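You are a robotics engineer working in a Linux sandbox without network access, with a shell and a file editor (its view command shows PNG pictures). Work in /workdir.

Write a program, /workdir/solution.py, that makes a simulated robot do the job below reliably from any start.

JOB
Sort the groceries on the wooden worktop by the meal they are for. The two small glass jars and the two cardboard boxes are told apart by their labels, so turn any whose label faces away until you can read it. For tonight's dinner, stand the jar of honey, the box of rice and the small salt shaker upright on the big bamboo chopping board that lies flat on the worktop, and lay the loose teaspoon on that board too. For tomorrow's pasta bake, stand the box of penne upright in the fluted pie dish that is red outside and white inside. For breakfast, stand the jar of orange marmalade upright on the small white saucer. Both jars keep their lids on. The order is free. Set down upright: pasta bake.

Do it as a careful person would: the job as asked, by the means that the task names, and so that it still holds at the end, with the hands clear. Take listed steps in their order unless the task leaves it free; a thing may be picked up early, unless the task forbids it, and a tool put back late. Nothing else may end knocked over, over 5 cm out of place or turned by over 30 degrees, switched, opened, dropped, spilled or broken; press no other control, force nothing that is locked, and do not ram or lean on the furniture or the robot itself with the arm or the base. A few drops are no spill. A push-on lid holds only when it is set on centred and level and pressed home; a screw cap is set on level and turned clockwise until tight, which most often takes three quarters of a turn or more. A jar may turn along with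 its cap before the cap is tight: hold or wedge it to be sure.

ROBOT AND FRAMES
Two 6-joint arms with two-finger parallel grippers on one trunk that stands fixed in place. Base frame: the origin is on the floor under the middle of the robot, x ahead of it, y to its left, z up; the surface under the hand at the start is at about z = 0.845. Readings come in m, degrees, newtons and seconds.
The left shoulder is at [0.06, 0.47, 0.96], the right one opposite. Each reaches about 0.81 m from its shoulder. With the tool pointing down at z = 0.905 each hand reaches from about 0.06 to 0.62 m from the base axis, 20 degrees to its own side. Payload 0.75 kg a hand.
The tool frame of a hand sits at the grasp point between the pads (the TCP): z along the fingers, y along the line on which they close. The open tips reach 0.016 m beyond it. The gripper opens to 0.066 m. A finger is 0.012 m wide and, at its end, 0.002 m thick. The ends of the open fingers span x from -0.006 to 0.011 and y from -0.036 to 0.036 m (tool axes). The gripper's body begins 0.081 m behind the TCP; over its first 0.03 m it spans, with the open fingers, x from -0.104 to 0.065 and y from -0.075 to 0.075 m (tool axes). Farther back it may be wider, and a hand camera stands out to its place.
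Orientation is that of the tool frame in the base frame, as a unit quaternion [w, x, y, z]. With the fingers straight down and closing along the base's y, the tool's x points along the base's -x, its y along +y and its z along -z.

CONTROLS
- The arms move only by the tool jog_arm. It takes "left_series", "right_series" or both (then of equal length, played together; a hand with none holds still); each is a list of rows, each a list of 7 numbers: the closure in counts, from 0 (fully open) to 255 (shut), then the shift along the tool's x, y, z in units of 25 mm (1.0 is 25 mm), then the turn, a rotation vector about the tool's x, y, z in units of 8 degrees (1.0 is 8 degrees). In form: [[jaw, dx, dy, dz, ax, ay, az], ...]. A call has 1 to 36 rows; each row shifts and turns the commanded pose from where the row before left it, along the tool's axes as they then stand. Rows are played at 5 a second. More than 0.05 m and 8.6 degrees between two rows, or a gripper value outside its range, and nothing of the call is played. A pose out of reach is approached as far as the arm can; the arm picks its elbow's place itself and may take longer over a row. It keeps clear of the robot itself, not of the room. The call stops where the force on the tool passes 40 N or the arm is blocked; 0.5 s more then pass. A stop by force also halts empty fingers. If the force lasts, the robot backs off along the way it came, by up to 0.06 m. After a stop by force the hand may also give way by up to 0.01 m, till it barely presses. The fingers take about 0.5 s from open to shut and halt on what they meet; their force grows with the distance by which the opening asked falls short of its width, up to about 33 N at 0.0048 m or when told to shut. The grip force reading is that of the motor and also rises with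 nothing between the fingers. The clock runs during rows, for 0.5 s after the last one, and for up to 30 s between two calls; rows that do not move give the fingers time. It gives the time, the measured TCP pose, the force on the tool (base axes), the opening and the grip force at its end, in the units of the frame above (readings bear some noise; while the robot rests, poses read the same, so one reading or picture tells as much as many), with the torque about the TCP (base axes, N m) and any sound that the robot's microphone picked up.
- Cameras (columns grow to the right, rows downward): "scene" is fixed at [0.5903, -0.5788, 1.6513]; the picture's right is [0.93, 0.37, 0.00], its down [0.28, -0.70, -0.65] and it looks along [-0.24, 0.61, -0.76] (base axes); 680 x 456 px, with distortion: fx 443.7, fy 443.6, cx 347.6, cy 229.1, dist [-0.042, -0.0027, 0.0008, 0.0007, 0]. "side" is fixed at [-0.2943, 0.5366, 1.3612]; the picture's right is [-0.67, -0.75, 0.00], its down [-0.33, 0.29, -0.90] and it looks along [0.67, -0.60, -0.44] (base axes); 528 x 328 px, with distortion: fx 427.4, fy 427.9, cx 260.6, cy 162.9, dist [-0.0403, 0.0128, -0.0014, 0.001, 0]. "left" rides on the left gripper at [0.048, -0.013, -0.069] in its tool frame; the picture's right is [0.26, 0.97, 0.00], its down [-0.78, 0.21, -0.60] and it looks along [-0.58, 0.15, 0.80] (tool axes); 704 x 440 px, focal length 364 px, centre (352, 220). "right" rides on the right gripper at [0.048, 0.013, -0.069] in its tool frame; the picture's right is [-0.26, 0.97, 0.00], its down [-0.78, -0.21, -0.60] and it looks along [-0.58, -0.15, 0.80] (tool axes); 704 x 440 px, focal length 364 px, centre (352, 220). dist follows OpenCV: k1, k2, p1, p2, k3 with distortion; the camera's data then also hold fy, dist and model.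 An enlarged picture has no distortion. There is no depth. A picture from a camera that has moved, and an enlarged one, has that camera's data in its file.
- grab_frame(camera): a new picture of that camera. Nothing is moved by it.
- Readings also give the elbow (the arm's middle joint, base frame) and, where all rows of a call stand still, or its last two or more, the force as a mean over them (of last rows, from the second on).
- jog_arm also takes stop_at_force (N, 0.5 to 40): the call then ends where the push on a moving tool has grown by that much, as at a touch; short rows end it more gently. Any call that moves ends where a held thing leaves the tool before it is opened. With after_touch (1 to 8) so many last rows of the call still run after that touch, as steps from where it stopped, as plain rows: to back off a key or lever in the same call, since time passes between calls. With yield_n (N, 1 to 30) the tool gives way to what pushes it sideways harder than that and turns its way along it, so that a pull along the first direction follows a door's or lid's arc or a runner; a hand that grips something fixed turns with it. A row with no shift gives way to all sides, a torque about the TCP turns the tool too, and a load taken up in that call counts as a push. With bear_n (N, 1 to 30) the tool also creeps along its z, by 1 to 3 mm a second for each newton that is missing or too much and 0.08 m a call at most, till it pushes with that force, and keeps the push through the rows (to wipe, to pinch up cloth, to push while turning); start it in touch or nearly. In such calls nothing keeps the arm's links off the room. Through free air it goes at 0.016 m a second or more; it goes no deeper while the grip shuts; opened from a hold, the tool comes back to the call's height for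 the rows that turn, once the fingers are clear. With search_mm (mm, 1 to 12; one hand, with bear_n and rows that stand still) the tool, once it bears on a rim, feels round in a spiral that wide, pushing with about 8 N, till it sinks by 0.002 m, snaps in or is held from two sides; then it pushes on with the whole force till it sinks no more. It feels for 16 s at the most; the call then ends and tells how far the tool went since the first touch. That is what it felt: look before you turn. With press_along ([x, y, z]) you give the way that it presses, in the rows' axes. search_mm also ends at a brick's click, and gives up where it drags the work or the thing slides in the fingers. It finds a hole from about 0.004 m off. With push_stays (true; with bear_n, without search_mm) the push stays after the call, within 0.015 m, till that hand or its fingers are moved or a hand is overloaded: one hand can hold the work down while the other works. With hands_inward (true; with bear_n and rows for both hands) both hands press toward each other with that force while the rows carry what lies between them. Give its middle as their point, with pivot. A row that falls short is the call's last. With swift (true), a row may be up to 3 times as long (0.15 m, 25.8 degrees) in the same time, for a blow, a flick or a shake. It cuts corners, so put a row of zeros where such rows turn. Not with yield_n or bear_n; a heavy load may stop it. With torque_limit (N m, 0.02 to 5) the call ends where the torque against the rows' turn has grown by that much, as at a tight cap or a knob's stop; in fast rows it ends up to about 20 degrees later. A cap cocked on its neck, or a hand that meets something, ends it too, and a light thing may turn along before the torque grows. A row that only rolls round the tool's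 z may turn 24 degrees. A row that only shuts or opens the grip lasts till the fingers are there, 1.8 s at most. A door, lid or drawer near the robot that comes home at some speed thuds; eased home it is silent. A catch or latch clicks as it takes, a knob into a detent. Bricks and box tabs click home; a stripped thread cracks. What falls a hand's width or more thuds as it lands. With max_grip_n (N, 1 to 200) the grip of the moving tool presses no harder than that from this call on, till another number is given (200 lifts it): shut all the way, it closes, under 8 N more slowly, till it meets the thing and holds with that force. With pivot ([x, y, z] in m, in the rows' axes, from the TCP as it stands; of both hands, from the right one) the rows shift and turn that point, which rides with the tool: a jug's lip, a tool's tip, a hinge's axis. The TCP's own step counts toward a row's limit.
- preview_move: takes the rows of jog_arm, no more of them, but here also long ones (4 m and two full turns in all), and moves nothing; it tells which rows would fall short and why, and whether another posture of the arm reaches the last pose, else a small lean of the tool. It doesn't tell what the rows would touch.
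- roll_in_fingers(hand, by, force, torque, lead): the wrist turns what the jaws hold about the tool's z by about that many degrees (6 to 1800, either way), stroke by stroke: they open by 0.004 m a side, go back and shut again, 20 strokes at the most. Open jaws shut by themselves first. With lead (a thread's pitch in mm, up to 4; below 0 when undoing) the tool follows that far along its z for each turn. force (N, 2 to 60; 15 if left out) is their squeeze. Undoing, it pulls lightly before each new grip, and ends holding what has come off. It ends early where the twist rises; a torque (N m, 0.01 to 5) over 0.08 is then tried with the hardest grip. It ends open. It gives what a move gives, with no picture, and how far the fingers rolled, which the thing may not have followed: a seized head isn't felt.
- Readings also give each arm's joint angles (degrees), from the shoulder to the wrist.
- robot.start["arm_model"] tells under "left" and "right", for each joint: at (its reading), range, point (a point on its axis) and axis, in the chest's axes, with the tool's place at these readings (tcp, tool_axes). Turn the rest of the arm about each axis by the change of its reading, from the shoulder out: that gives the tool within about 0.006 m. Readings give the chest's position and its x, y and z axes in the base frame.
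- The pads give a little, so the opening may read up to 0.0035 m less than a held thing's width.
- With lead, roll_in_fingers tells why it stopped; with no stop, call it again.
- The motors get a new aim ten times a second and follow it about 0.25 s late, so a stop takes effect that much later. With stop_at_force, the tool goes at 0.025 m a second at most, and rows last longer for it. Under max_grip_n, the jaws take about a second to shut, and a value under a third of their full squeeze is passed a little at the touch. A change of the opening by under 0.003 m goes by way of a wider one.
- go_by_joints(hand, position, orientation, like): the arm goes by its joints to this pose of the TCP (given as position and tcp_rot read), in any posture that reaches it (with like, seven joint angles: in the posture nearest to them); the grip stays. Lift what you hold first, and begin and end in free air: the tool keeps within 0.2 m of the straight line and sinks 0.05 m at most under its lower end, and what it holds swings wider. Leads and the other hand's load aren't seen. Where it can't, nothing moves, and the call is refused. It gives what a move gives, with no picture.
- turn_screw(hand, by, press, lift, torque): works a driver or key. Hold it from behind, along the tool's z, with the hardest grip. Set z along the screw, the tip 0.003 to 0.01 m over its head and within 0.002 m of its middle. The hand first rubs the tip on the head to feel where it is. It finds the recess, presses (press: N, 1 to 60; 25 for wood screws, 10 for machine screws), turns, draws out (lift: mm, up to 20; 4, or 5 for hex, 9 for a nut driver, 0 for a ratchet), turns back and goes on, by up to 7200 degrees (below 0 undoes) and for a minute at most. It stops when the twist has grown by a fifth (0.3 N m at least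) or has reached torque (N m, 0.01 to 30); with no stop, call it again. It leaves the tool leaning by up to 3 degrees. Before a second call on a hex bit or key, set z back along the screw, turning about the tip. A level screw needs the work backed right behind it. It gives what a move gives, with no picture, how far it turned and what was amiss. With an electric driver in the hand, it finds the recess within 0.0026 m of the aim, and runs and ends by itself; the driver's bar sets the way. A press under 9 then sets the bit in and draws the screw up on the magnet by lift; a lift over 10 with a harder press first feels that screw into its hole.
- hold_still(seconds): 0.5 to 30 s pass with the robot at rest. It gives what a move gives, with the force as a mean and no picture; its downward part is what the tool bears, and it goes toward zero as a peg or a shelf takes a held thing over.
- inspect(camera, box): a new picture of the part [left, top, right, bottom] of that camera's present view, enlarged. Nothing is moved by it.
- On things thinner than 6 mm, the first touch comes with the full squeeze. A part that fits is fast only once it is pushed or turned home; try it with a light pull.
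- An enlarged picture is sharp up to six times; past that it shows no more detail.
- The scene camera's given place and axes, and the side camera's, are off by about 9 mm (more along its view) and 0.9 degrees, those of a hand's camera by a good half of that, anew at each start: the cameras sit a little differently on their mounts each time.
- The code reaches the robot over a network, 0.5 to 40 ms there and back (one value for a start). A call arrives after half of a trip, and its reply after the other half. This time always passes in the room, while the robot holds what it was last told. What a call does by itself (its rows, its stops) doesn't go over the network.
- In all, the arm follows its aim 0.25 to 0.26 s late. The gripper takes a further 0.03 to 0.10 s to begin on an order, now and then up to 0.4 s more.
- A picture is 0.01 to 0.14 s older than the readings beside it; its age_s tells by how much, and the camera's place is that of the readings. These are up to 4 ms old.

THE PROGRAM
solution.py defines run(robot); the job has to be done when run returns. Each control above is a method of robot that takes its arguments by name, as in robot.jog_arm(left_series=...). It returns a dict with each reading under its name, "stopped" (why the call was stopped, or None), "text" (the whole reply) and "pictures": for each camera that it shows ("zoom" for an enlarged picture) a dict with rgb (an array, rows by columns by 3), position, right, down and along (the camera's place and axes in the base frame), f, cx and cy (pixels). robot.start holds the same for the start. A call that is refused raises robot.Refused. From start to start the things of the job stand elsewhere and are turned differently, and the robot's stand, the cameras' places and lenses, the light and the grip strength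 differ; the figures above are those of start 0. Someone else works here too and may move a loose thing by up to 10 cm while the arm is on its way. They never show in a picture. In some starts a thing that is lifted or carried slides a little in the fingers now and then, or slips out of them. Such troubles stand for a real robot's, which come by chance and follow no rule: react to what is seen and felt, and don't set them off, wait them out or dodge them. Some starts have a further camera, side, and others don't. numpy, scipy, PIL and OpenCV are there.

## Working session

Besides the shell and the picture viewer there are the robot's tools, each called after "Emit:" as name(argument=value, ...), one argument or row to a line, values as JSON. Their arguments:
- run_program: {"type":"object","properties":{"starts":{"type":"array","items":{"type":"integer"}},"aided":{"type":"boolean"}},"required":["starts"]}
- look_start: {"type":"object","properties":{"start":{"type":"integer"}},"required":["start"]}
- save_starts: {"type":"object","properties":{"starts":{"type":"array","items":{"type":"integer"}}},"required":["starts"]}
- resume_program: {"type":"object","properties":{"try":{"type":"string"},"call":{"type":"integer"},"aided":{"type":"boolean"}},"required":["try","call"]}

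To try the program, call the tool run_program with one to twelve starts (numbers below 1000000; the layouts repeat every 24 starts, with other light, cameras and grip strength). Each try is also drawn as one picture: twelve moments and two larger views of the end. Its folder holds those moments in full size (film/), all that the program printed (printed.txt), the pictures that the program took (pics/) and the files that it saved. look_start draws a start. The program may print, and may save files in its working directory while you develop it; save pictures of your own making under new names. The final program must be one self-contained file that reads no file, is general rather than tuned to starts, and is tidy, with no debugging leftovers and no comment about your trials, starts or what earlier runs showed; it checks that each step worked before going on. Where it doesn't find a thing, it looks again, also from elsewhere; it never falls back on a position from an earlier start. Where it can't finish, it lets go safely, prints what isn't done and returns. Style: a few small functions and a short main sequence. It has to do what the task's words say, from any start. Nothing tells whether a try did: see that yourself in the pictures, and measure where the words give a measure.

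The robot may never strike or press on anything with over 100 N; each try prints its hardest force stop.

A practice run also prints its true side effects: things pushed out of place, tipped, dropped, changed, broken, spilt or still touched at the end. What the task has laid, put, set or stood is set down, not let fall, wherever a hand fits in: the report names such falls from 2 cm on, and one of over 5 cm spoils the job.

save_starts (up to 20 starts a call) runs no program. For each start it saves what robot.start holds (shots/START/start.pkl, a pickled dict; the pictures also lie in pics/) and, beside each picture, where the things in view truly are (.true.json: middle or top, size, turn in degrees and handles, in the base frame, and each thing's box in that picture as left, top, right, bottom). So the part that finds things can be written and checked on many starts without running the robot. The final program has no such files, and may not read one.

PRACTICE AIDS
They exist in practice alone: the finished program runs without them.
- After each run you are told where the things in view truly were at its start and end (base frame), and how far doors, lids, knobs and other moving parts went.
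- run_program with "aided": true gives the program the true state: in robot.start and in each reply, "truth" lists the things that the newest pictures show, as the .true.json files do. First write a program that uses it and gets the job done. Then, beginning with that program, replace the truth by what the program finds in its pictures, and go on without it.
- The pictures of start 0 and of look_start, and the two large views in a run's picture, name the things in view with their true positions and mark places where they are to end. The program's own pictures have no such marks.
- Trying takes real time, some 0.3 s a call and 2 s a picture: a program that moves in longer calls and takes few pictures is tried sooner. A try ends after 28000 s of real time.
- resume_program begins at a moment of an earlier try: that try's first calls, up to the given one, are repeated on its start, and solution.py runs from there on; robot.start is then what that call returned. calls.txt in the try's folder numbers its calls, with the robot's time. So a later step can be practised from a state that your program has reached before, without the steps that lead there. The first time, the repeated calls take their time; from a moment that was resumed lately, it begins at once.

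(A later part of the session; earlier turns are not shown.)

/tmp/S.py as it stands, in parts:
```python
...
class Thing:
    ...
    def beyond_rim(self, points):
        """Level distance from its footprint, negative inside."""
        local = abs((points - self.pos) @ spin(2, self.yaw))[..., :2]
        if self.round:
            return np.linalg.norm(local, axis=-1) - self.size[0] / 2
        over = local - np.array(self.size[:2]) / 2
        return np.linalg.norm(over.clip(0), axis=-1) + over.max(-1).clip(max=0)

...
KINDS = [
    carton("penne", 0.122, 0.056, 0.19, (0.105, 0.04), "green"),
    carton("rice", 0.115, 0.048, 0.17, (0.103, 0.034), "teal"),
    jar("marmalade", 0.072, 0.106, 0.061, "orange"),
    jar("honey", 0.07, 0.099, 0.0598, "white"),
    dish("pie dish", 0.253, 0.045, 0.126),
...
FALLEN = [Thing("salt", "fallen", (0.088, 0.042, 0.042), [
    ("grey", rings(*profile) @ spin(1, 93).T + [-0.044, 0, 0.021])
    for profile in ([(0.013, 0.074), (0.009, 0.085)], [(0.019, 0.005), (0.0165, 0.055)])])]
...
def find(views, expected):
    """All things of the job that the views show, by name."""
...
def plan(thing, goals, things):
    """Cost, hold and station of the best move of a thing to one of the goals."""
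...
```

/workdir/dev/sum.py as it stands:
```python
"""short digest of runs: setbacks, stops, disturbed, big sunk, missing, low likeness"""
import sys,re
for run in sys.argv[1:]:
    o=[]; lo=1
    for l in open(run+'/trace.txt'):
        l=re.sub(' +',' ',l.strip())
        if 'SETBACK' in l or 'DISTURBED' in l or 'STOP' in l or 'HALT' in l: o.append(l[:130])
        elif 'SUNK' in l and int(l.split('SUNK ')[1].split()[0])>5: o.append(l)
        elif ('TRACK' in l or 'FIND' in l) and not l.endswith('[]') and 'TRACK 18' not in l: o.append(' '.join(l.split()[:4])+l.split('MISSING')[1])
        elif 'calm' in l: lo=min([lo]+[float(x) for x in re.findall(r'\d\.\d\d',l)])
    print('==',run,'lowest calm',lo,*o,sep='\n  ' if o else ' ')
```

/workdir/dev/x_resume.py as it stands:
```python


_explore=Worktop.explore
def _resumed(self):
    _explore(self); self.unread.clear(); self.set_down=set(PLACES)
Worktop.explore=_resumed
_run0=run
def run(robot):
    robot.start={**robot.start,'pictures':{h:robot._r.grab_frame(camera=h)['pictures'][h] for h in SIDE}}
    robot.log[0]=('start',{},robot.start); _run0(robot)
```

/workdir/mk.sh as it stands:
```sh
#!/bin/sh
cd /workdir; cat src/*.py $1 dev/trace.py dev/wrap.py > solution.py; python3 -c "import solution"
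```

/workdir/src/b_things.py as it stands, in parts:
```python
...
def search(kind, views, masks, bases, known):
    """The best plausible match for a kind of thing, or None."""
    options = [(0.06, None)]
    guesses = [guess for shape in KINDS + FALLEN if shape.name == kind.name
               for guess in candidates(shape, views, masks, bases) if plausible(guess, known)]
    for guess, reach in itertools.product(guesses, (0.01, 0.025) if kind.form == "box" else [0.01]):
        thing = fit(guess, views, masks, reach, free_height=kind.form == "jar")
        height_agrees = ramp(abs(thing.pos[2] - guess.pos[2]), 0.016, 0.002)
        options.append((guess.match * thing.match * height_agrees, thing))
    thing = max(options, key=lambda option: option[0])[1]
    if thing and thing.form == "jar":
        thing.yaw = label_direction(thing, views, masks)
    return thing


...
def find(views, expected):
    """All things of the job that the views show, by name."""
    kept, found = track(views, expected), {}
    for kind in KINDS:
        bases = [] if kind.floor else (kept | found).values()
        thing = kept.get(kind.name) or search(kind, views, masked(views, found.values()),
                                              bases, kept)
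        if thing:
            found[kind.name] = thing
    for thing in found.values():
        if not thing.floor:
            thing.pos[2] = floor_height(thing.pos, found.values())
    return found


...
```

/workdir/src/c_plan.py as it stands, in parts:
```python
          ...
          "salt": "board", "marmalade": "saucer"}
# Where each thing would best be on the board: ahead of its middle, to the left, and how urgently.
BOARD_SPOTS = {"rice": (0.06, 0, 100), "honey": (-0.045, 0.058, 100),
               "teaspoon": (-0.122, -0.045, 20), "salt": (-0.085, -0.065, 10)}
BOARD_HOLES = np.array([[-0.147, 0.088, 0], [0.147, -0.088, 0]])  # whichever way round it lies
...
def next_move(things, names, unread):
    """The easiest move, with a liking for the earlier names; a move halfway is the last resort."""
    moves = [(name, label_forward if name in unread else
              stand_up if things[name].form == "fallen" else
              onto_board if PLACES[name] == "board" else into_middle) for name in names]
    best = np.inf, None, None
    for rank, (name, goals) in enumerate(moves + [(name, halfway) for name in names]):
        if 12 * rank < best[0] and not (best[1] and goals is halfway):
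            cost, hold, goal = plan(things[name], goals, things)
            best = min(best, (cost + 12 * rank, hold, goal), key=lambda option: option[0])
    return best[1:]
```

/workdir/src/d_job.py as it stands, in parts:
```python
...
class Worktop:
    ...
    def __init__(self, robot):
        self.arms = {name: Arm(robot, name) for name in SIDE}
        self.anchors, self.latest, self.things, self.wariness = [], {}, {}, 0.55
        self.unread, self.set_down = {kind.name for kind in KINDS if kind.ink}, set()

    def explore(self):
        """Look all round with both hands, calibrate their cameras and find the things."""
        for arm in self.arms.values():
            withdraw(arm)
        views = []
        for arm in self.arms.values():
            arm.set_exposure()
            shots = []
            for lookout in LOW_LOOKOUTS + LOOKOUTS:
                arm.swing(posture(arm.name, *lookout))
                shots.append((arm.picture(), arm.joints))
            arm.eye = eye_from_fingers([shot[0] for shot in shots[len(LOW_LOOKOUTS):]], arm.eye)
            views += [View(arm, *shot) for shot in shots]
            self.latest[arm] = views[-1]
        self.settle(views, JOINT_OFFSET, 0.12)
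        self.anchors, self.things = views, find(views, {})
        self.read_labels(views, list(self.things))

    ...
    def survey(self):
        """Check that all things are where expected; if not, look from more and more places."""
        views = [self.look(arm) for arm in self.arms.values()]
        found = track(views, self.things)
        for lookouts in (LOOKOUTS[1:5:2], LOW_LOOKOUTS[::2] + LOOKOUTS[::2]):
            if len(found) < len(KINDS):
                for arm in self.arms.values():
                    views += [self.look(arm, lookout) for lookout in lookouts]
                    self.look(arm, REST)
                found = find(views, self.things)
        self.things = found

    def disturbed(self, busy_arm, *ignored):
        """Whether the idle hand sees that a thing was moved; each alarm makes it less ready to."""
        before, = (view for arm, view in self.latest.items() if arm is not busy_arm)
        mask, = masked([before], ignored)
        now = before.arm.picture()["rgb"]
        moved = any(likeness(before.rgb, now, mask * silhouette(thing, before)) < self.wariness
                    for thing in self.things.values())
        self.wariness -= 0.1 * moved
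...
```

```bash
cd /workdir && python3 - <<'E'
import sys; sys.path.insert(0,'dev'); from ed import *
sub(C,'"salt": (-0.085, -0.065, 10)}','"salt": (-0.025, -0.07, 40)}',
'''# Where each thing would best''','''# What goes farthest back is best taken first: the cost of taking each thing ahead of its turn.
TURNS = {"penne": 0, "rice": 12, "honey": 24, "teaspoon": 36, "salt": 42.5, "marmalade": 60}
# Where each thing would best''',
'''    """The easiest move, with a liking for the earlier names; a move halfway is the last resort."""''','''    """The easiest move, with a liking for whose turn it is; a move halfway is the last resort."""''',
'''    for rank, (name, goals) in enumerate(moves + [(name, halfway) for name in names]):
        if 12 * rank < best[0] and not (best[1] and goals is halfway):
            cost, hold, goal = plan(things[name], goals, things)
            best = min(best, (cost + 12 * rank, hold, goal), key=lambda option: option[0])
''','''    for name, goals in moves + [(name, halfway) for name in names]:
        if TURNS[name] < best[0] and not (best[1] and goals is halfway):
            cost, hold, goal = plan(things[name], goals, things)
            best = min(best, (cost + TURNS[name], hold, goal), key=lambda option: option[0])
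''')
E
OMP_NUM_THREADS=1 timeout 570 python3 dev/t9.py $(seq 0 23) > /tmp/t9b.txt 2>&1; sed -E 's/ >-?[0-9]+//g; s/p [0-9]+ r[0-9]+//' /tmp/t9b.txt | cut -c1-170; (OMP_NUM_THREADS=1 nohup python3 dev/t9.py $(seq 24 119) > /tmp/t9c.txt 2>&1 &)
```

```text
0 [0.59 0.22]  | r 3 l50 (5,0) | h 2 l30 (-4,5) | t 3 l-15 (-12,-2) | s 2 l30 (-2,-7) | Tm 1 | m 2 r0 21s
1 [0.59 0.22]  | r 3 l50 (5,0) | Th 1 | h 2 l15 (-4,5) | t 2 l0 (-14,-2) | s 4 l40 (-2,-7) | m 2 r15 24s
2 [0.59 0.22]  | r 3 l50 (5,0) | Th 0 | h 2 l15 (-4,5) | t 2 l0 (-14,-2) | s 3 l40 (-2,-7) | m 2 r15 21s
3 [0.59 0.22]  | r 3 l50 (5,0) | h 3 l15 (-4,5) | t 3 l0 (-14,-2) | s 3 l40 (-2,-7) | Tm 0 | m 2 r15 24s
4 [0.59 0.17]  | r 3 l50 (5,0) | Th 3 | h 2 l30 (-4,5) | t 2 l0 (-14,-2) | s 3 l40 (-2,-7) | Tm 1 | m 2 r0 18s
5 [0.59 0.17]  | r 3 l50 (5,0) | Th 2 | h 2 l30 (-4,5) | s 2 l40 (-2,-7) | t 3 l0 (-14,-2) | m 2 r0 23s
6 [0.69 0.17]  | r 9 l58 (1,2) | h 7 l30 (-8,5) | t 11 l-30 (-8,-6) | s 11 l40 (-12,0) | Tm 1 | m 2 r15 11s
7 [0.59 0.17]  | r 4 l50 (5,0) | Th 1 | h 2 l30 (-4,5) | t 3 l0 (-14,-2) | s 3 l40 (-2,-7) | Tm 0 | m 2 r0 20s
8 [0.64 0.22]  | r 3 l58 (5,0) | h 2 l30 (-4,5) | t 2 l0 (-14,-2) | s 3 l40 (-2,-7) | Tm 1 | m 2 r0 17s
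9 [0.59 0.12]  | r 3 l58 (5,0) | Th 4 | h 2 l30 (-4,5) | t 3 l0 (-14,-2) | s 4 l40 (-4,-7) | m 2 r0 15s
10 [0.59 0.12]  | r 3 l58 (5,0) | h 3 l30 (-4,5) | t 3 l0 (-14,-2) | s 4 l40 (-4,-7) | Tm 1 | m 2 r0 14s
11 [0.59 0.07]  | r 9 l50 (3,2) | h 5 l30 (-6,5) | s 4 r40 (-4,-7) | t 10 l0 (-14,-2) | Tm 1 | m 2 r0 20s
12 [0.59 0.17]  | r 3 l50 (5,0) | h 3 l30 (-4,5) | t 3 l0 (-14,-2) | s 3 l40 (-2,-7) | Tm 0 | m 2 r0 17s
13 [0.59 0.22]  | r 3 l50 (5,0) | h 2 l30 (-4,5) | t 2 l0 (-14,-2) | s 2 l30 (-2,-7) | m 2 r15 22s
14 [0.59 0.17]  | r 4 l50 (5,0) | Th 2 | h 2 l30 (-4,5) | t 3 l0 (-14,-2) | s 4 l40 (-2,-7) | m 2 r0 20s
15 [0.64 0.17]  | r 5 l58 (5,0) | h 3 l30 (-4,5) | t 3 l0 (-14,-2) | s 4 l40 (-4,-7) | Tm 1 | m 2 r0 16s
16 [0.59 0.17]  | r 3 l50 (5,0) | h 2 l30 (-4,5) | t 3 l0 (-14,-2) | s 2 l40 (-2,-7) | m 2 r0 18s
17 [0.64 0.22]  | r 4 l58 (5,0) | h 2 l30 (-4,5) | t 2 l0 (-14,-2) | s 3 l40 (-2,-7) | m 2 r15 15s
18 [0.59 0.22]  | r 3 l50 (5,0) | Th 1 | h 2 l15 (-4,5) | t 2 l0 (-14,-2) | s 3 l40 (-2,-7) | Tm 1 | m 2 r15 21s
19 [0.59 0.17]  | r 3 l50 (5,0) | h 2 l30 (-4,5) | t 7 l15 (-14,-2) | s 3 l40 (-2,-7) | Tm 1 | m 2 r0 28s
20 [0.59 0.17]  | r 3 l50 (5,0) | h 3 l30 (-4,5) | t 2 l0 (-14,-2) | s 3 l40 (-2,-7) | Tm 0 | m 2 r0 20s
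21 [0.59 0.12]  | r 8 l58 (5,0) | h 3 l30 (-4,5) | t 4 l0 (-14,-2) | s 4 l40 (-4,-7) | m 2 r0 19s
22 [0.59 0.17]  | r 3 l50 (5,0) | Th 5 | h 3 l30 (-4,5) | t 3 l0 (-14,-2) | s 3 l40 (-2,-7) | Tm 0 | m 2 r0 25s
23 [0.64 0.17]  | r 5 l58 (5,0) | Th 4 | h 2 l30 (-4,5) | t 3 l0 (-14,-2) | s 4 l40 (-4,-7) | Tm 0 | m 2 r0 17s
```

```bash
cd /workdir && python3 - <<'E'
import sys; sys.path.insert(0,'dev'); from ed import *
sub(B,'(kept | found).values()','(expected | kept | found).values()',
'''        options.append((guess.match * thing.match * height_agrees, thing))
''','''        if thing.match > 0.2:
            options.append((guess.match * thing.match * height_agrees, thing))
''')
import glob,re,collections
M=collections.defaultdict(list)
for f in glob.glob('runs/01[6-9]*/trace.txt')+glob.glob('runs/02[01]*/trace.txt'):
    for l in open(f):
        if 'FIND' in l or 'TRACK' in l:
            for n,m in re.findall(r'(penne|rice|marma|honey|pie d|sauce|salt|board|teasp|FALLEN) (\d\.\d\d)',l): M[n].append(float(m))
for n,m in M.items(): print(n,len(m),sorted(m)[:5])
E
sleep 560; wc -l /tmp/t9c.txt
```

```text
penne 472 [0.27, 0.28, 0.28, 0.28, 0.3]
rice 488 [0.3, 0.34, 0.34, 0.35, 0.36]
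marma 478 [0.29, 0.32, 0.32, 0.33, 0.33]
honey 478 [0.3, 0.31, 0.31, 0.32, 0.32]
pie d 488 [0.49, 0.49, 0.49, 0.49, 0.5]
sauce 487 [0.16, 0.34, 0.34, 0.36, 0.37]
salt 434 [0.3, 0.3, 0.36, 0.37, 0.37]
board 482 [0.31, 0.31, 0.32, 0.32, 0.32]
teasp 480 [0.34, 0.35, 0.4, 0.4, 0.4]
FALLEN 17 [0.39, 0.44, 0.46, 0.47, 0.48]
51 /tmp/t9c.txt
```

```bash
sleep 480; wc -l /tmp/t9c.txt; grep -E "NONE|Error|HIGH| [2-9][0-9] [lr]" /tmp/t9c.txt | sed -E 's/ >-?[0-9]+//g' | cut -c1-200
```

```text
96 /tmp/t9c.txt
29 [0.59 0.17] r 3 l50 (5,0) | p 21 r50 | Th 2 | h 2 l30 (-4,5) | s 2 l40 (-2,-7) | t 3 l0 (-14,-2) | m 2 r0 26s
38 [0.59 0.17] p 6 r58 | r 17 l20 (-4,4) | Th 1 | h 12 l30 (-10,-2) | m 2 r0 | s 20 l30 (-14,3) | HALF t 1 [0.34 0.12] | HALF t 2 [0.28 0.09] | HALF t 3 [0.28 0.15] | HALF t 1 [0.31 0.09] | HALF t 3 [
70 [0.59 0.17] p 7 r66 | r 6 l50 (5,0) | h 2 l30 (-4,5) | s 3 l40 (-2,-7) | t 20 l0 (-14,-2) | Tm 0 | m 2 r0 22s
84 [0.59 0.17] r 3 l50 (5,0) | p 20 r50 HIGH70 | h 3 l30 (-4,5) | t 2 l0 (-14,-2) | s 5 l40 (-2,-7) | Tm 0 | m 2 r0 19s
```

```bash
cd /workdir && grep -B3 -A3 "sauce 0.16" -h <(grep -H -E "FIND|TRACK" runs/01[6-9]*/trace.txt runs/02[01]*/trace.txt) | sed -E 's/penne.*(marma.*honey 0...).*pie d/\1 ../; s/board.*MISS/MISS/' | cut -c1-200
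```

```text
runs/018_start32/trace.txt:[385 p111] TRACK 2 marma 0.62 e(-0,1) | honey 0.57 .. 0.71 e(3,1) | sauce 0.72 e(2,2) | salt 0.66 e(2,2) | MISSING []
runs/018_start32/trace.txt:[400 p115] TRACK 2 penne 0.28 e(2,2) | rice 0.39 e(3,2) | honey 0.30 e(3,1) | pie d 0.67 e(3,1) | sauce 0.38 e(2,3) | teasp 0.34 e(2,3) MISSING ['marmalade', 'salt', 'board'
runs/018_start32/trace.txt:[418 p121] TRACK 6 penne 0.30 e(2,2) | rice 0.41 e(3,3) | honey 0.36 e(3,1) | pie d 0.49 e(2,3) | salt 0.30 e(2,2) | MISSING ['marmalade', 'saucer']
runs/018_start32/trace.txt:[418 p121] FIND 6 penne 0.30 e(2,2) | rice 0.41 e(3,3) | honey 0.36 e(3,1) | pie d 0.49 e(2,3) | sauce 0.16 e(32,13) | salt 0.30 e(2,2) | MISSING ['marmalade']
runs/018_start32/trace.txt:[454 p133] TRACK 16 penne 0.28 e(2,2) | rice 0.40 e(3,3) | honey 0.37 e(4,3) | pie d 0.50 e(3,1) | sauce 0.37 e(2,3) | salt 0.37 e(2,2) | MISSING ['marmalade']
runs/018_start32/trace.txt:[454 p133] FIND 16 marma 0.29 e(-1,0) | honey 0.37 .. 0.50 e(3,1) | sauce 0.37 e(2,3) | salt 0.37 e(2,2) | MISSING []
runs/018_start32/trace.txt:[493 p141] TRACK 2 penne 0.27 e(1,2) | rice 0.47 e(4,2) | marma 0.34 e(2,8) | pie d 0.59 e(3,1) | sauce 0.36 e(2,4) | MISSING ['honey', 'salt']
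```

```bash
cd /workdir && sed -i "s/_explore(self); self.unread.clear()/_explore(self); self.things=find(self.anchors,{'board':replace(KIND['board'],pos=np.array([.587,.071,TABLE]))}); self.unread.clear()/" dev/x_resume.py && ./mk.sh dev/x_resume.py
```

```text
(no output)
```

Emit:
resume_program(
  try="022_start107",
  call=278,
  aided=true,
)

```text
start 107: the program ran to its end; ended at 782 s after 304 calls; force stops 0; side effects: none; picture: runs/025_start107/film.png
truly, at the start (base frame, m): honey jar middle [0.354, 0.072, 0.893], turned -81.0 degrees; bamboo chopping board middle [0.59, 0.07, 0.854], turned -90.0 degrees; fragrant rice box middle [0.359, 0.254, 0.93], turned 147.0 degrees; salt shaker middle [0.317, -0.032, 0.889], turned -113.0 degrees; teaspoon middle [0.235, 0.01, 0.852], turned 100.0 degrees; pasta box middle [0.42, -0.26, 0.94], turned -90.0 degrees; pie dish middle [0.621, -0.229, 0.867], turned -4.0 degrees; orange marmalade jar middle [0.273, -0.298, 0.896], turned 16.0 degrees; saucer middle [0.3, -0.15, 0.855], turned -90.0 degrees; lid middle [0.354, 0.072, 0.937], turned -81.0 degrees; lid middle [0.273, -0.298, 0.944], turned 16.0 degrees; egg middle [0.3, 0.46, 0.866], turned -90.0 degrees
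truly, at the end (base frame, m): honey jar middle [0.297, -0.153, 0.899], turned -111.0 degrees; bamboo chopping board middle [0.59, 0.07, 0.854], turned -90.0 degrees; fragrant rice box middle [0.63, 0.087, 0.948], turned 164.0 degrees; salt shaker middle [0.47, 0.003, 0.907], turned -108.0 degrees; teaspoon middle [0.468, 0.105, 0.87], turned -120.0 degrees; pasta box middle [0.625, -0.224, 0.947], turned -135.0 degrees; pie dish middle [0.621, -0.229, 0.867], turned -5.0 degrees; orange marmalade jar middle [0.521, 0.031, 0.914], turned -148.0 degrees; saucer middle [0.301, -0.151, 0.855], turned -91.0 degrees; spray bottle trigger middle [0.516, -0.607, 1.07], turned to -0.0 degrees (shut 0.0, open 20.0)
truly, parts that move: spray bottle trigger turns from 0 (shut) to 20 (open) degrees: -0 at the start, -0 to -0 on the way, -0 at the end; top drawer slides from 0 (shut) to 475 (open) mm: 0 at the start, 0 to 0 on the way, 0 at the end; kitchen scale tare button slides from 0 (shut) to 2 (open) mm: -0 at the start, -0 to -0 on the way, -0 at the end; left double base unit door turns from 0 (shut) to 108 (open) degrees: 0 at the start, 0 to 0 on the way, 0 at the end
salt: it slipped out of the fingers
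All sorted.
real s 374 cpu 81
```

```bash
cd /workdir && grep -E "FIND|SETBACK|DISTURBED|PLAN|SUNK" runs/025_start107/trace.txt | sed -E 's/penne.*pie d/../' | cut -c1-200 | head -30; ./mk.sh
```

```text
[60 p20] FIND 18 .. 0.74 e(-1,1) | sauce 0.80 e(-3,1) | salt 0.58 e(-4,1) | board 0.38 e(-5,2) | teasp 0.69 e(-3,1) MISSING ['rice', 'honey']
[60 p20] FIND 18 .. 0.74 e(-1,1) | sauce 0.71 e(-3,1) | salt 0.58 e(-4,1) | board 0.38 e(-5,2) | teasp 0.69 e(-3,1) MISSING ['honey']
[60 p20] PLAN teaspoon inf None None
[60 p20] PLAN salt 4.9 ('right', 40, 30) [ 0.5407  0.0019  0.863  30.      0.    ]
[71 p23]   SUNK 12 [1, [0.885, 0.974]] 0.891
[72 p23] SETBACK it slipped out of the fingers
[99 p31] FIND 6 .. 0.76 e(-1,1) | sauce 0.72 e(-3,1) | salt 0.60 e(-5,1) | board 0.44 e(-5,2) | teasp 0.56 e(-2,0) MISSING []
[99 p31] PLAN honey 13.6 ('right', 50, 90) [ 0.5205  0.0298  0.863  60.      0.    ]
[99 p31] PLAN teaspoon inf None None
[119 p37]   SUNK 0 [0, [0.863, 0.959]] 0.893
[124 p39]   SUNK 0 [0, [0.863, 0.959]] 0.893
[140 p41] PLAN teaspoon inf None None
[140 p41] PLAN salt 9.0 ('right', 30, 15) [ 0.4598  0.0013  0.863  30.      0.    ]
[154 p45]   SUNK 1 [1, [0.888, 0.977]] 0.891
[159 p47]   SUNK 0 [1, [0.897, 0.985]] 0.892
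[178 p49] PLAN teaspoon inf None None
[178 p49] PLAN marmalade 4.4 ('left', 40, -60) [  0.2978  -0.1498   0.853  -90.       0.    ]
[192 p53]   SUNK 11 [0, [0.863, 0.966]] 0.881
[197 p55]   SUNK 14 [0, [0.863, 0.966]] 0.892
[220 p57] PLAN teaspoon inf None None
[220 p57] PLAN teaspoon 35.1 ('right', 0, 11) [  0.34    0.03    0.845 -90.      0.   ]
[235 p61]   SUNK 0 [87, [0.859, 0.899]] 0.875
[240 p63]   SUNK 5 [86, [0.864, 0.903]] 0.875
[262 p65] PLAN teaspoon 25.7 ('left', 0, -113) [ 0.464   0.1063  0.863  60.      0.    ]
[277 p69]   SUNK 3 [22, [0.869, 0.893]] 0.881
[282 p71]   SUNK 0 [21, [0.881, 0.906]] 0.884
```

```bash
cd /workdir && python3 - <<'E'
import sys; sys.path.insert(0,'dev'); from ed import *
sub(D,'''                found = find(views, self.things)
        self.things = found
''','''                found = find(views, self.things)
        self.update(found)

    def update(self, found):
        """Take over new places; labels are read anew unless one of two like things has stayed."""
        steady = {thing.form for name, thing in found.items()
                  if name in self.things and self.things[name].beyond_rim(thing.pos) < 0}
        self.unread |= {kind.name for kind in KINDS if kind.ink and kind.form not in steady}
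        self.things = found
''',
'''        self.unread, self.set_down = {kind.name for kind in KINDS if kind.ink}, set()
''','''        self.unread, self.set_down = set(), set()
''',
'''        self.anchors, self.things = views, find(views, {})
''','''        self.anchors = views
        self.update(find(views, {}))
''')
E
./mk.sh; python3 -c "print([(s,s%24) for s in (54,57,59,63,67,70,77,84)])"
```

```text
[(54, 6), (57, 9), (59, 11), (63, 15), (67, 19), (70, 22), (77, 5), (84, 12)]
```

Emit:
run_program(
  starts=[54,57,59,63,67,70,77,84],
  aided=true,
)

```text
start 54: the program ran to its end; ended at 419 s after 322 calls; force stops 0; side effects: none; picture: runs/026_start54/film.png
truly, at the start (base frame, m): honey jar middle [0.438, 0.147, 0.893], turned -29.0 degrees; bamboo chopping board middle [0.69, 0.17, 0.854], turned -90.0 degrees; fragrant rice box middle [0.411, 0.312, 0.93], turned 62.0 degrees; salt shaker middle [0.519, -0.001, 0.889], turned -2.0 degrees; teaspoon middle [0.36, 0.13, 0.852], turned -90.0 degrees; pasta box middle [0.52, -0.16, 0.94], turned -90.0 degrees; pie dish middle [0.691, -0.122, 0.867], turned 1.0 degrees; orange marmalade jar middle [0.386, -0.269, 0.896], turned 46.0 degrees; saucer middle [0.4, -0.05, 0.855], turned -90.0 degrees; lid middle [0.438, 0.147, 0.937], turned -29.0 degrees; lid middle [0.386, -0.269, 0.944], turned 46.0 degrees; egg middle [0.4, 0.56, 0.866], turned -90.0 degrees
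truly, at the end (base frame, m): honey jar middle [0.608, 0.226, 0.911], turned -28.0 degrees; bamboo chopping board middle [0.69, 0.17, 0.854], turned -90.0 degrees; fragrant rice box middle [0.713, 0.188, 0.948], turned -15.0 degrees; salt shaker middle [0.565, 0.161, 0.907], turned 58.0 degrees; teaspoon middle [0.609, 0.102, 0.87], turned 0.0 degrees; pasta box middle [0.691, -0.12, 0.947], turned -135.0 degrees; pie dish middle [0.691, -0.122, 0.867], turned 1.0 degrees; orange marmalade jar middle [0.4, -0.048, 0.903], turned -114.0 degrees; saucer middle [0.4, -0.05, 0.855], turned -90.0 degrees; spray bottle trigger middle [0.616, -0.507, 1.07], turned to -0.0 degrees (shut 0.0, open 20.0)
truly, parts that move: spray bottle trigger turns from 0 (shut) to 20 (open) degrees: -0 at the start, -0 to -0 on the way, -0 at the end; top drawer slides from 0 (shut) to 475 (open) mm: 0 at the start, 0 to 0 on the way, 0 at the end; left double base unit door turns from 0 (shut) to 108 (open) degrees: 0 at the start, 0 to 0 on the way, 0 at the end
All sorted.
real s 454 cpu 70

start 57: the program ran to its end; ended at 874 s after 606 calls; force stops 0; side effects: none; picture: runs/026_start57/film.png
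truly, at the start (base frame, m): honey jar middle [0.358, 0.087, 0.893], turned -173.0 degrees; bamboo chopping board middle [0.59, 0.12, 0.854], turned -90.0 degrees; fragrant rice box middle [0.35, 0.266, 0.93], turned -77.0 degrees; salt shaker middle [0.416, -0.086, 0.889], turned 70.0 degrees; teaspoon middle [0.26, 0.193, 0.852], turned -100.0 degrees; pasta box middle [0.42, -0.21, 0.94], turned -90.0 degrees; pie dish middle [0.61, -0.21, 0.867], turned -90.0 degrees; orange marmalade jar middle [0.319, -0.291, 0.896], turned -175.0 degrees; saucer middle [0.289, -0.106, 0.855], turned -94.0 degrees; lid middle [0.358, 0.087, 0.937], turned -173.0 degrees; lid middle [0.319, -0.291, 0.944], turned -175.0 degrees
truly, at the end (base frame, m): honey jar middle [0.548, 0.179, 0.911], turned -78.0 degrees; bamboo chopping board middle [0.59, 0.12, 0.854], turned -90.0 degrees; fragrant rice box middle [0.35, 0.266, 0.93], turned -77.0 degrees; salt shaker middle [0.547, 0.05, 0.907], turned 100.0 degrees; teaspoon middle [0.452, 0.096, 0.87], turned -90.0 degrees; pasta box middle [0.613, -0.204, 0.947], turned -136.0 degrees; pie dish middle [0.61, -0.21, 0.867], turned -90.0 degrees; orange marmalade jar middle [0.288, -0.106, 0.903], turned -160.0 degrees; saucer middle [0.289, -0.106, 0.855], turned -94.0 degrees; spray bottle trigger middle [0.515, -0.558, 1.07], turned to -0.0 degrees (shut 0.0, open 20.0)
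truly, parts that move: spray bottle trigger turns from 0 (shut) to 20 (open) degrees: -0 at the start, -0 to -0 on the way, -0 at the end; kitchen scale tare button slides from 0 (shut) to 2 (open) mm: -0 at the start, -0 to -0 on the way, -0 at the end; top drawer slides from 0 (shut) to 475 (open) mm: 0 at the start, 0 to 0 on the way, 0 at the end; left double base unit door turns from 0 (shut) to 108 (open) degrees: 0 at the start, 0 to 0 on the way, 0 at the end
rice: it is not where it was seen
rice: it is not where it was seen
rice: it is not where it was seen
rice: it is not where it was seen
rice: it is not where it was seen
rice: it is not where it was seen
rice: it is not where it was seen
rice: it is not where it was seen
teaspoon: it is not where it was seen
Not done: rice on the board
real s 845 cpu 176

start 59: the program ran to its end; ended at 452 s after 329 calls; force stops 0; side effects: none; picture: runs/026_start59/film.png
truly, at the start (base frame, m): honey jar middle [0.354, 0.072, 0.893], turned -81.0 degrees; bamboo chopping board middle [0.59, 0.07, 0.854], turned -90.0 degrees; fragrant rice box middle [0.359, 0.254, 0.93], turned 147.0 degrees; salt shaker middle [0.317, -0.032, 0.889], turned -113.0 degrees; teaspoon middle [0.235, 0.01, 0.852], turned 100.0 degrees; pasta box middle [0.42, -0.26, 0.94], turned -90.0 degrees; pie dish middle [0.621, -0.229, 0.867], turned -4.0 degrees; orange marmalade jar middle [0.273, -0.298, 0.896], turned 16.0 degrees; saucer middle [0.3, -0.15, 0.855], turned -90.0 degrees; lid middle [0.354, 0.072, 0.937], turned -81.0 degrees; lid middle [0.273, -0.298, 0.944], turned 16.0 degrees; egg middle [0.3, 0.46, 0.866], turned -90.0 degrees
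truly, at the end (base frame, m): honey jar middle [0.527, 0.13, 0.911], turned -81.0 degrees; bamboo chopping board middle [0.59, 0.07, 0.854], turned -90.0 degrees; fragrant rice box middle [0.633, 0.084, 0.948], turned 163.0 degrees; salt shaker middle [0.548, 0.002, 0.907], turned -112.0 degrees; teaspoon middle [0.449, 0.043, 0.87], turned -90.0 degrees; pasta box middle [0.622, -0.222, 0.947], turned -135.0 degrees; pie dish middle [0.621, -0.229, 0.867], turned -5.0 degrees; orange marmalade jar middle [0.301, -0.15, 0.903], turned -122.0 degrees; saucer middle [0.3, -0.15, 0.855], turned -90.0 degrees; spray bottle trigger middle [0.516, -0.607, 1.07], turned to -0.0 degrees (shut 0.0, open 20.0)
truly, parts that move: spray bottle trigger turns from 0 (shut) to 20 (open) degrees: -0 at the start, -0 to -0 on the way, -0 at the end; kitchen scale tare button slides from 0 (shut) to 2 (open) mm: -0 at the start, -0 to -0 on the way, -0 at the end; top drawer slides from 0 (shut) to 475 (open) mm: 0 at the start, 0 to 0 on the way, 0 at the end; left double base unit door turns from 0 (shut) to 108 (open) degrees: 0 at the start, 0 to 0 on the way, 0 at the end
All sorted.
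real s 503 cpu 86

start 63: the program ran to its end; ended at 434 s after 335 calls; force stops 0; side effects: none; picture: runs/026_start63/film.png
truly, at the start (base frame, m): honey jar middle [0.41, 0.15, 0.893], turned -90.0 degrees; bamboo chopping board middle [0.64, 0.17, 0.854], turned -90.0 degrees; fragrant rice box middle [0.415, 0.339, 0.93], turned -97.0 degrees; salt shaker middle [0.407, 0.069, 0.889], turned 127.0 degrees; teaspoon middle [0.284, 0.167, 0.852], turned -78.0 degrees; pasta box middle [0.47, -0.16, 0.94], turned -90.0 degrees; pie dish middle [0.647, -0.104, 0.867], turned 177.0 degrees; orange marmalade jar middle [0.35, -0.264, 0.896], turned 102.0 degrees; saucer middle [0.35, -0.05, 0.855], turned -90.0 degrees; lid middle [0.41, 0.15, 0.937], turned -90.0 degrees; lid middle [0.35, -0.264, 0.944], turned 102.0 degrees
truly, at the end (base frame, m): honey jar middle [0.595, 0.228, 0.911], turned -89.0 degrees; bamboo chopping board middle [0.64, 0.17, 0.854], turned -90.0 degrees; fragrant rice box middle [0.697, 0.171, 0.948], turned -44.0 degrees; salt shaker middle [0.598, 0.099, 0.907], turned 127.0 degrees; teaspoon middle [0.499, 0.143, 0.87], turned -90.0 degrees; pasta box middle [0.646, -0.102, 0.947], turned -120.0 degrees; pie dish middle [0.647, -0.104, 0.867], turned 177.0 degrees; orange marmalade jar middle [0.348, -0.049, 0.903], turned -118.0 degrees; saucer middle [0.35, -0.05, 0.855], turned -90.0 degrees; spray bottle trigger middle [0.565, -0.508, 1.07], turned to -0.0 degrees (shut 0.0, open 20.0)
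truly, parts that move: spray bottle trigger turns from 0 (shut) to 20 (open) degrees: -0 at the start, -0 to -0 on the way, -0 at the end; left double base unit door turns from 0 (shut) to 108 (open) degrees: 0 at the start, 0 to 0 on the way, 0 at the end
All sorted.
real s 477 cpu 78

start 67: the program ran to its end; ended at 448 s after 322 calls; force stops 0; side effects: none; picture: runs/026_start67/film.png
truly, at the start (base frame, m): honey jar middle [0.343, 0.176, 0.893], turned -15.0 degrees; bamboo chopping board middle [0.59, 0.17, 0.854], turned -90.0 degrees; fragrant rice box middle [0.3, 0.341, 0.93], turned 22.0 degrees; salt shaker middle [0.314, 0.073, 0.889], turned 45.0 degrees; teaspoon middle [0.236, 0.118, 0.852], turned 73.0 degrees; pasta box middle [0.421, -0.111, 0.94], turned 87.0 degrees; pie dish middle [0.604, -0.155, 0.867], turned -95.0 degrees; orange marmalade jar middle [0.254, -0.264, 0.896], turned 128.0 degrees; saucer middle [0.3, -0.05, 0.855], turned -90.0 degrees; lid middle [0.343, 0.176, 0.937], turned -15.0 degrees; lid middle [0.254, -0.264, 0.944], turned 128.0 degrees; sponge middle [0.52, -0.37, 0.861]
truly, at the end (base frame, m): honey jar middle [0.545, 0.228, 0.911], turned -15.0 degrees; bamboo chopping board middle [0.59, 0.17, 0.854], turned -90.0 degrees; fragrant rice box middle [0.653, 0.169, 0.948], turned -15.0 degrees; salt shaker middle [0.57, 0.099, 0.907], turned 44.0 degrees; teaspoon middle [0.446, 0.143, 0.87], turned -90.0 degrees; pasta box middle [0.604, -0.156, 0.947], turned 59.0 degrees; pie dish middle [0.604, -0.155, 0.867], turned -95.0 degrees; orange marmalade jar middle [0.299, -0.05, 0.903], turned -122.0 degrees; saucer middle [0.3, -0.05, 0.855], turned -90.0 degrees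; spray bottle trigger middle [0.516, -0.507, 1.07], turned to -0.0 degrees (shut 0.0, open 20.0)
truly, parts that move: spray bottle trigger turns from 0 (shut) to 20 (open) degrees: -0 at the start, -0 to -0 on the way, -0 at the end
All sorted.
real s 507 cpu 92

start 70: the program ran to its end; ended at 500 s after 361 calls; force stops 0; side effects: none; picture: runs/026_start70/film.png
truly, at the start (base frame, m): honey jar middle [0.362, 0.187, 0.893], turned 2.0 degrees; bamboo chopping board middle [0.59, 0.17, 0.854], turned -90.0 degrees; fragrant rice box middle [0.321, 0.307, 0.93], turned 57.0 degrees; salt shaker middle [0.444, 0.01, 0.889], turned 25.0 degrees; teaspoon middle [0.264, 0.078, 0.852], turned 5.0 degrees; pasta box middle [0.42, -0.16, 0.94], turned -90.0 degrees; pie dish middle [0.639, -0.127, 0.867], turned 180.0 degrees; orange marmalade jar middle [0.284, -0.251, 0.896], turned 158.0 degrees; saucer middle [0.281, -0.077, 0.855], turned -12.0 degrees; lid middle [0.362, 0.187, 0.937], turned 2.0 degrees; lid middle [0.284, -0.251, 0.944], turned 158.0 degrees; sponge middle [0.52, -0.37, 0.861]
truly, at the end (base frame, m): honey jar middle [0.547, 0.231, 0.911], turned -72.0 degrees; bamboo chopping board middle [0.59, 0.17, 0.854], turned -90.0 degrees; fragrant rice box middle [0.654, 0.167, 0.948], turned -15.0 degrees; salt shaker middle [0.566, 0.101, 0.907], turned 25.0 degrees; teaspoon middle [0.449, 0.145, 0.87], turned 90.0 degrees; pasta box middle [0.64, -0.125, 0.947], turned -120.0 degrees; pie dish middle [0.639, -0.127, 0.867], turned 180.0 degrees; orange marmalade jar middle [0.28, -0.076, 0.903], turned -129.0 degrees; saucer middle [0.281, -0.077, 0.855], turned -12.0 degrees; spray bottle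 trigger middle [0.515, -0.508, 1.07], turned to -0.0 degrees (shut 0.0, open 20.0)
truly, parts that move: spray bottle trigger turns from 0 (shut) to 20 (open) degrees: -0 at the start, -0 to -0 on the way, -0 at the end; kitchen scale tare button slides from 0 (shut) to 2 (open) mm: -0 at the start, -0 to -0 on the way, -0 at the end; top drawer slides from 0 (shut) to 475 (open) mm: 0 at the start, 0 to 0 on the way, 0 at the end; left double base unit door turns from 0 (shut) to 108 (open) degrees: 0 at the start, 0 to 0 on the way, 0 at the end
All sorted.
real s 563 cpu 97

start 77: the program ran to its end; ended at 439 s after 321 calls; force stops 0; side effects: none; picture: runs/026_start77/film.png
truly, at the start (base frame, m): honey jar middle [0.312, 0.236, 0.893], turned 2.0 degrees; bamboo chopping board middle [0.59, 0.17, 0.854], turned -90.0 degrees; fragrant rice box middle [0.307, 0.375, 0.93], turned 109.0 degrees; salt shaker middle [0.351, 0.067, 0.889], turned 180.0 degrees; teaspoon middle [0.295, 0.11, 0.852], turned -90.0 degrees; pasta box middle [0.419, -0.058, 0.94], turned 87.0 degrees; pie dish middle [0.609, -0.099, 0.867], turned 4.0 degrees; orange marmalade jar middle [0.276, -0.208, 0.896], turned -159.0 degrees; saucer middle [0.3, -0.05, 0.855], turned -90.0 degrees; lid middle [0.312, 0.236, 0.937], turned 2.0 degrees; lid middle [0.276, -0.208, 0.944], turned -159.0 degrees
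truly, at the end (base frame, m): honey jar middle [0.545, 0.228, 0.911], turned -64.0 degrees; bamboo chopping board middle [0.59, 0.17, 0.854], turned -90.0 degrees; fragrant rice box middle [0.653, 0.166, 0.948], turned 136.0 degrees; salt shaker middle [0.567, 0.101, 0.907], turned 179.0 degrees; teaspoon middle [0.447, 0.145, 0.87], turned 90.0 degrees; pasta box middle [0.612, -0.101, 0.947], turned 45.0 degrees; pie dish middle [0.609, -0.099, 0.867], turned 4.0 degrees; orange marmalade jar middle [0.299, -0.049, 0.903], turned -158.0 degrees; saucer middle [0.3, -0.05, 0.855], turned -90.0 degrees; spray bottle trigger middle [0.515, -0.508, 1.07], turned to -0.0 degrees (shut 0.0, open 20.0)
truly, parts that move: spray bottle trigger turns from 0 (shut) to 20 (open) degrees: -0 at the start, -0 to -0 on the way, -0 at the end; left double base unit door turns from 0 (shut) to 108 (open) degrees: 0 at the start, 0 to 0 on the way, 0 at the end
All sorted.
real s 510 cpu 88

start 84: the program ran to its end; ended at 1288 s after 893 calls; force stops 0; side effects: honey jar tipped; picture: runs/026_start84/film.png
truly, at the start (base frame, m): honey jar middle [0.36, 0.15, 0.893], turned -90.0 degrees; bamboo chopping board middle [0.59, 0.17, 0.854], turned -90.0 degrees; fragrant rice box middle [0.333, 0.332, 0.93], turned -12.0 degrees; salt shaker middle [0.479, 0.01, 0.889], turned -109.0 degrees; teaspoon middle [0.253, 0.198, 0.852], turned 53.0 degrees; pasta box middle [0.418, -0.129, 0.94], turned 83.0 degrees; pie dish middle [0.636, -0.166, 0.867], turned 91.0 degrees; orange marmalade jar middle [0.264, -0.202, 0.896], turned 171.0 degrees; saucer middle [0.295, -0.061, 0.855], turned 0.0 degrees; lid middle [0.264, -0.202, 0.944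], turned 171.0 degrees; lid middle [0.36, 0.15, 0.937], turned -90.0 degrees; egg middle [0.3, 0.56, 0.866], turned -90.0 degrees
truly, at the end (base frame, m): honey jar middle [0.311, 0.043, 0.88], turned 94.0 degrees; bamboo chopping board middle [0.59, 0.17, 0.854], turned -90.0 degrees; fragrant rice box middle [0.657, 0.169, 0.948], turned -15.0 degrees; salt shaker middle [0.566, 0.102, 0.907], turned -109.0 degrees; teaspoon middle [0.491, 0.143, 0.87], turned 39.0 degrees; pasta box middle [0.641, -0.167, 0.947], turned 44.0 degrees; pie dish middle [0.636, -0.166, 0.867], turned 91.0 degrees; orange marmalade jar middle [0.293, -0.062, 0.903], turned -116.0 degrees; saucer middle [0.295, -0.062, 0.855], turned 0.0 degrees; spray bottle trigger middle [0.515, -0.508, 1.07], turned to -0.0 degrees (shut 0.0, open 20.0)
truly, parts that move: spray bottle trigger turns from 0 (shut) to 20 (open) degrees: -0 at the start, -0 to -0 on the way, -0 at the end; kitchen scale tare button slides from 0 (shut) to 2 (open) mm: -0 at the start, -0 to -0 on the way, -0 at the end; top drawer slides from 0 (shut) to 475 (open) mm: 0 at the start, 0 to 0 on the way, 0 at the end; left double base unit door turns from 0 (shut) to 108 (open) degrees: 0 at the start, 0 to 0 on the way, 0 at the end
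honey: it slipped out of the fingers
marmalade: it slipped out of the fingers
Not done: honey on the board
real s 1201 cpu 283
```

```bash
cd /workdir && python3 dev/sum.py runs/026_* | cut -c1-160
```

```text
== runs/026_start54 lowest calm 0.83
==
  runs/026_start57
  lowest calm
  0.63
  [103 p29] SETBACK it is not where it was seen
  [111 p31] TRACK 2 ['rice']
  [129 p37] TRACK 6 ['rice']
  [136 p39] SETBACK it is not where it was seen
  [144 p41] TRACK 2 ['rice']
  [162 p47] TRACK 6 ['rice']
  [169 p49] SETBACK it is not where it was seen
  [177 p51] TRACK 2 ['rice']
  [195 p57] TRACK 6 ['rice']
  [199 p58] SETBACK it is not where it was seen
  [207 p60] TRACK 2 ['rice']
  [225 p66] TRACK 6 ['rice']
  [232 p68] SETBACK it is not where it was seen
  [240 p70] TRACK 2 ['rice']
  [258 p76] TRACK 6 ['rice']
  [262 p77] SETBACK it is not where it was seen
  [270 p79] TRACK 2 ['rice']
  [288 p85] TRACK 6 ['rice']
  [295 p87] SETBACK it is not where it was seen
  [303 p89] TRACK 2 ['rice']
  [321 p95] TRACK 6 ['rice']
  [328 p97] SETBACK it is not where it was seen
  [336 p99] TRACK 2 ['rice']
  [354 p105] TRACK 6 ['rice']
  [418 p121] SUNK 9 [1, [0.876, 0.973]] 0.881
  [446 p126] SETBACK it is not where it was seen
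  [455 p128] TRACK 2 ['teaspoon']
  [473 p134] TRACK 6 ['teaspoon']
  [485 p137] SUNK 10 [1, [0.879, 0.894]] 0.881
== runs/026_start59 lowest calm 0.84
==
  runs/026_start63
  lowest calm
  0.85
  [313 p75] SUNK 6 [1, [0.88, 0.983]] 0.883
== runs/026_start67 lowest calm 0.83
== runs/026_start70 lowest calm 0.83
== runs/026_start77 lowest calm 0.83
==
  runs/026_start84
  lowest calm
  0.67
  [106 p30] SUNK 17 [1, [0.87, 1.042]] 0.891
  [111 p32] SUNK 8 [1, [0.871, 1.044]] 0.908
  [139 p38] STOP jog_arm stopped in row 9 (left hand): the held thing left the tool; the commanded pose is now the measured one
  [139 p38] follow 12 HALT at [0.531 0.232 0.981] off [-83.3 -38.5 -4.1] dq [ 9.8 -9.3 15.1 -2.3 -4.1 10.8] F [ 15. -12. 3.] w 0.0
  [139 p38] SETBACK it slipped out of the fingers
  [148 p40] TRACK 2 ['honey']
  [166 p46] TRACK 6 ['honey']
  [166 p46] FIND 6 ['honey']
  [202 p58] TRACK 16 ['honey']
  [202 p58] FIND 16 ['honey']
  [217 p62] SUNK 11 [11, [0.875, 0.895]] 0.881
  [222 p64] SUNK 14 [88, [0.874, 0.919]] 0.892
  [247 p66] TRACK 2 ['honey']
  [265 p72] TRACK 6 ['honey']
  [265 p72] FIND 6 ['honey']
  [301 p84] TRACK 16 ['honey']
  [301 p84] FIND 16 ['honey']
  [341 p92] TRACK 2 ['honey']
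  [359 p98] TRACK 6 ['honey']
  [359 p98] FIND 6 ['honey']
  [395 p110] TRACK 16 ['honey']
  [395 p110] FIND 16 ['honey']
  [410 p114] STOP jog_arm stopped in row 4 (right hand): the held thing left the tool; the commanded pose is now the measured one
  [410 p114] follow 5 HALT at [ 0.264 -0.2 0.969] off [0.1 1.2 5.9] dq [ 0.2 -0.7 -0.3 -0.1 0.1 0.1] F [-2. -2. -2.] w 0.0
  [410 p114] SETBACK it slipped out of the fingers
  [419 p116] TRACK 2 ['marmalade', 'honey']
  [437 p122] TRACK 6 ['marmalade', 'honey']
  [437 p122] FIND 6 ['honey']
  [473 p134] TRACK 16 ['marmalade', 'honey']
  [473 p134] FIND 16 ['honey']
  [511 p142] TRACK 2 ['honey']
  [529 p148] TRACK 6 ['honey']
  [529 p148] FIND 6 ['honey']
  [565 p160] TRACK 16 ['honey']
  [565 p160] FIND 16 ['honey']
  [573 p163] TRACK 2 ['honey']
  [591 p169] TRACK 6 ['honey']
  [591 p169] FIND 6 ['honey']
  [627 p181] TRACK 16 ['honey']
  [627 p181] FIND 16 ['honey']
  [665 p189] TRACK 2 ['honey']
  [683 p195] TRACK 6 ['honey']
  [683 p195] FIND 6 ['honey']
  [719 p207] TRACK 16 ['honey']
  [719 p207] FIND 16 ['honey']
  [723 p209] TRACK 2 ['honey']
  [741 p215] TRACK 6 ['honey']
  [741 p215] FIND 6 ['honey']
  [777 p227] TRACK 16 ['honey']
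  [777 p227] FIND 16 ['honey']
  [781 p229] TRACK 2 ['honey']
  [799 p235] TRACK 6 ['honey']
  [799 p235] FIND 6 ['honey']
  [835 p247] TRACK 16 ['honey']
  [835 p247] FIND 16 ['honey']
  [839 p249] TRACK 2 ['honey']
  [857 p255] TRACK 6 ['honey']
  [857 p255] FIND 6 ['honey']
  [893 p267] TRACK 16 ['honey']
  [893 p267] FIND 16 ['honey']
```

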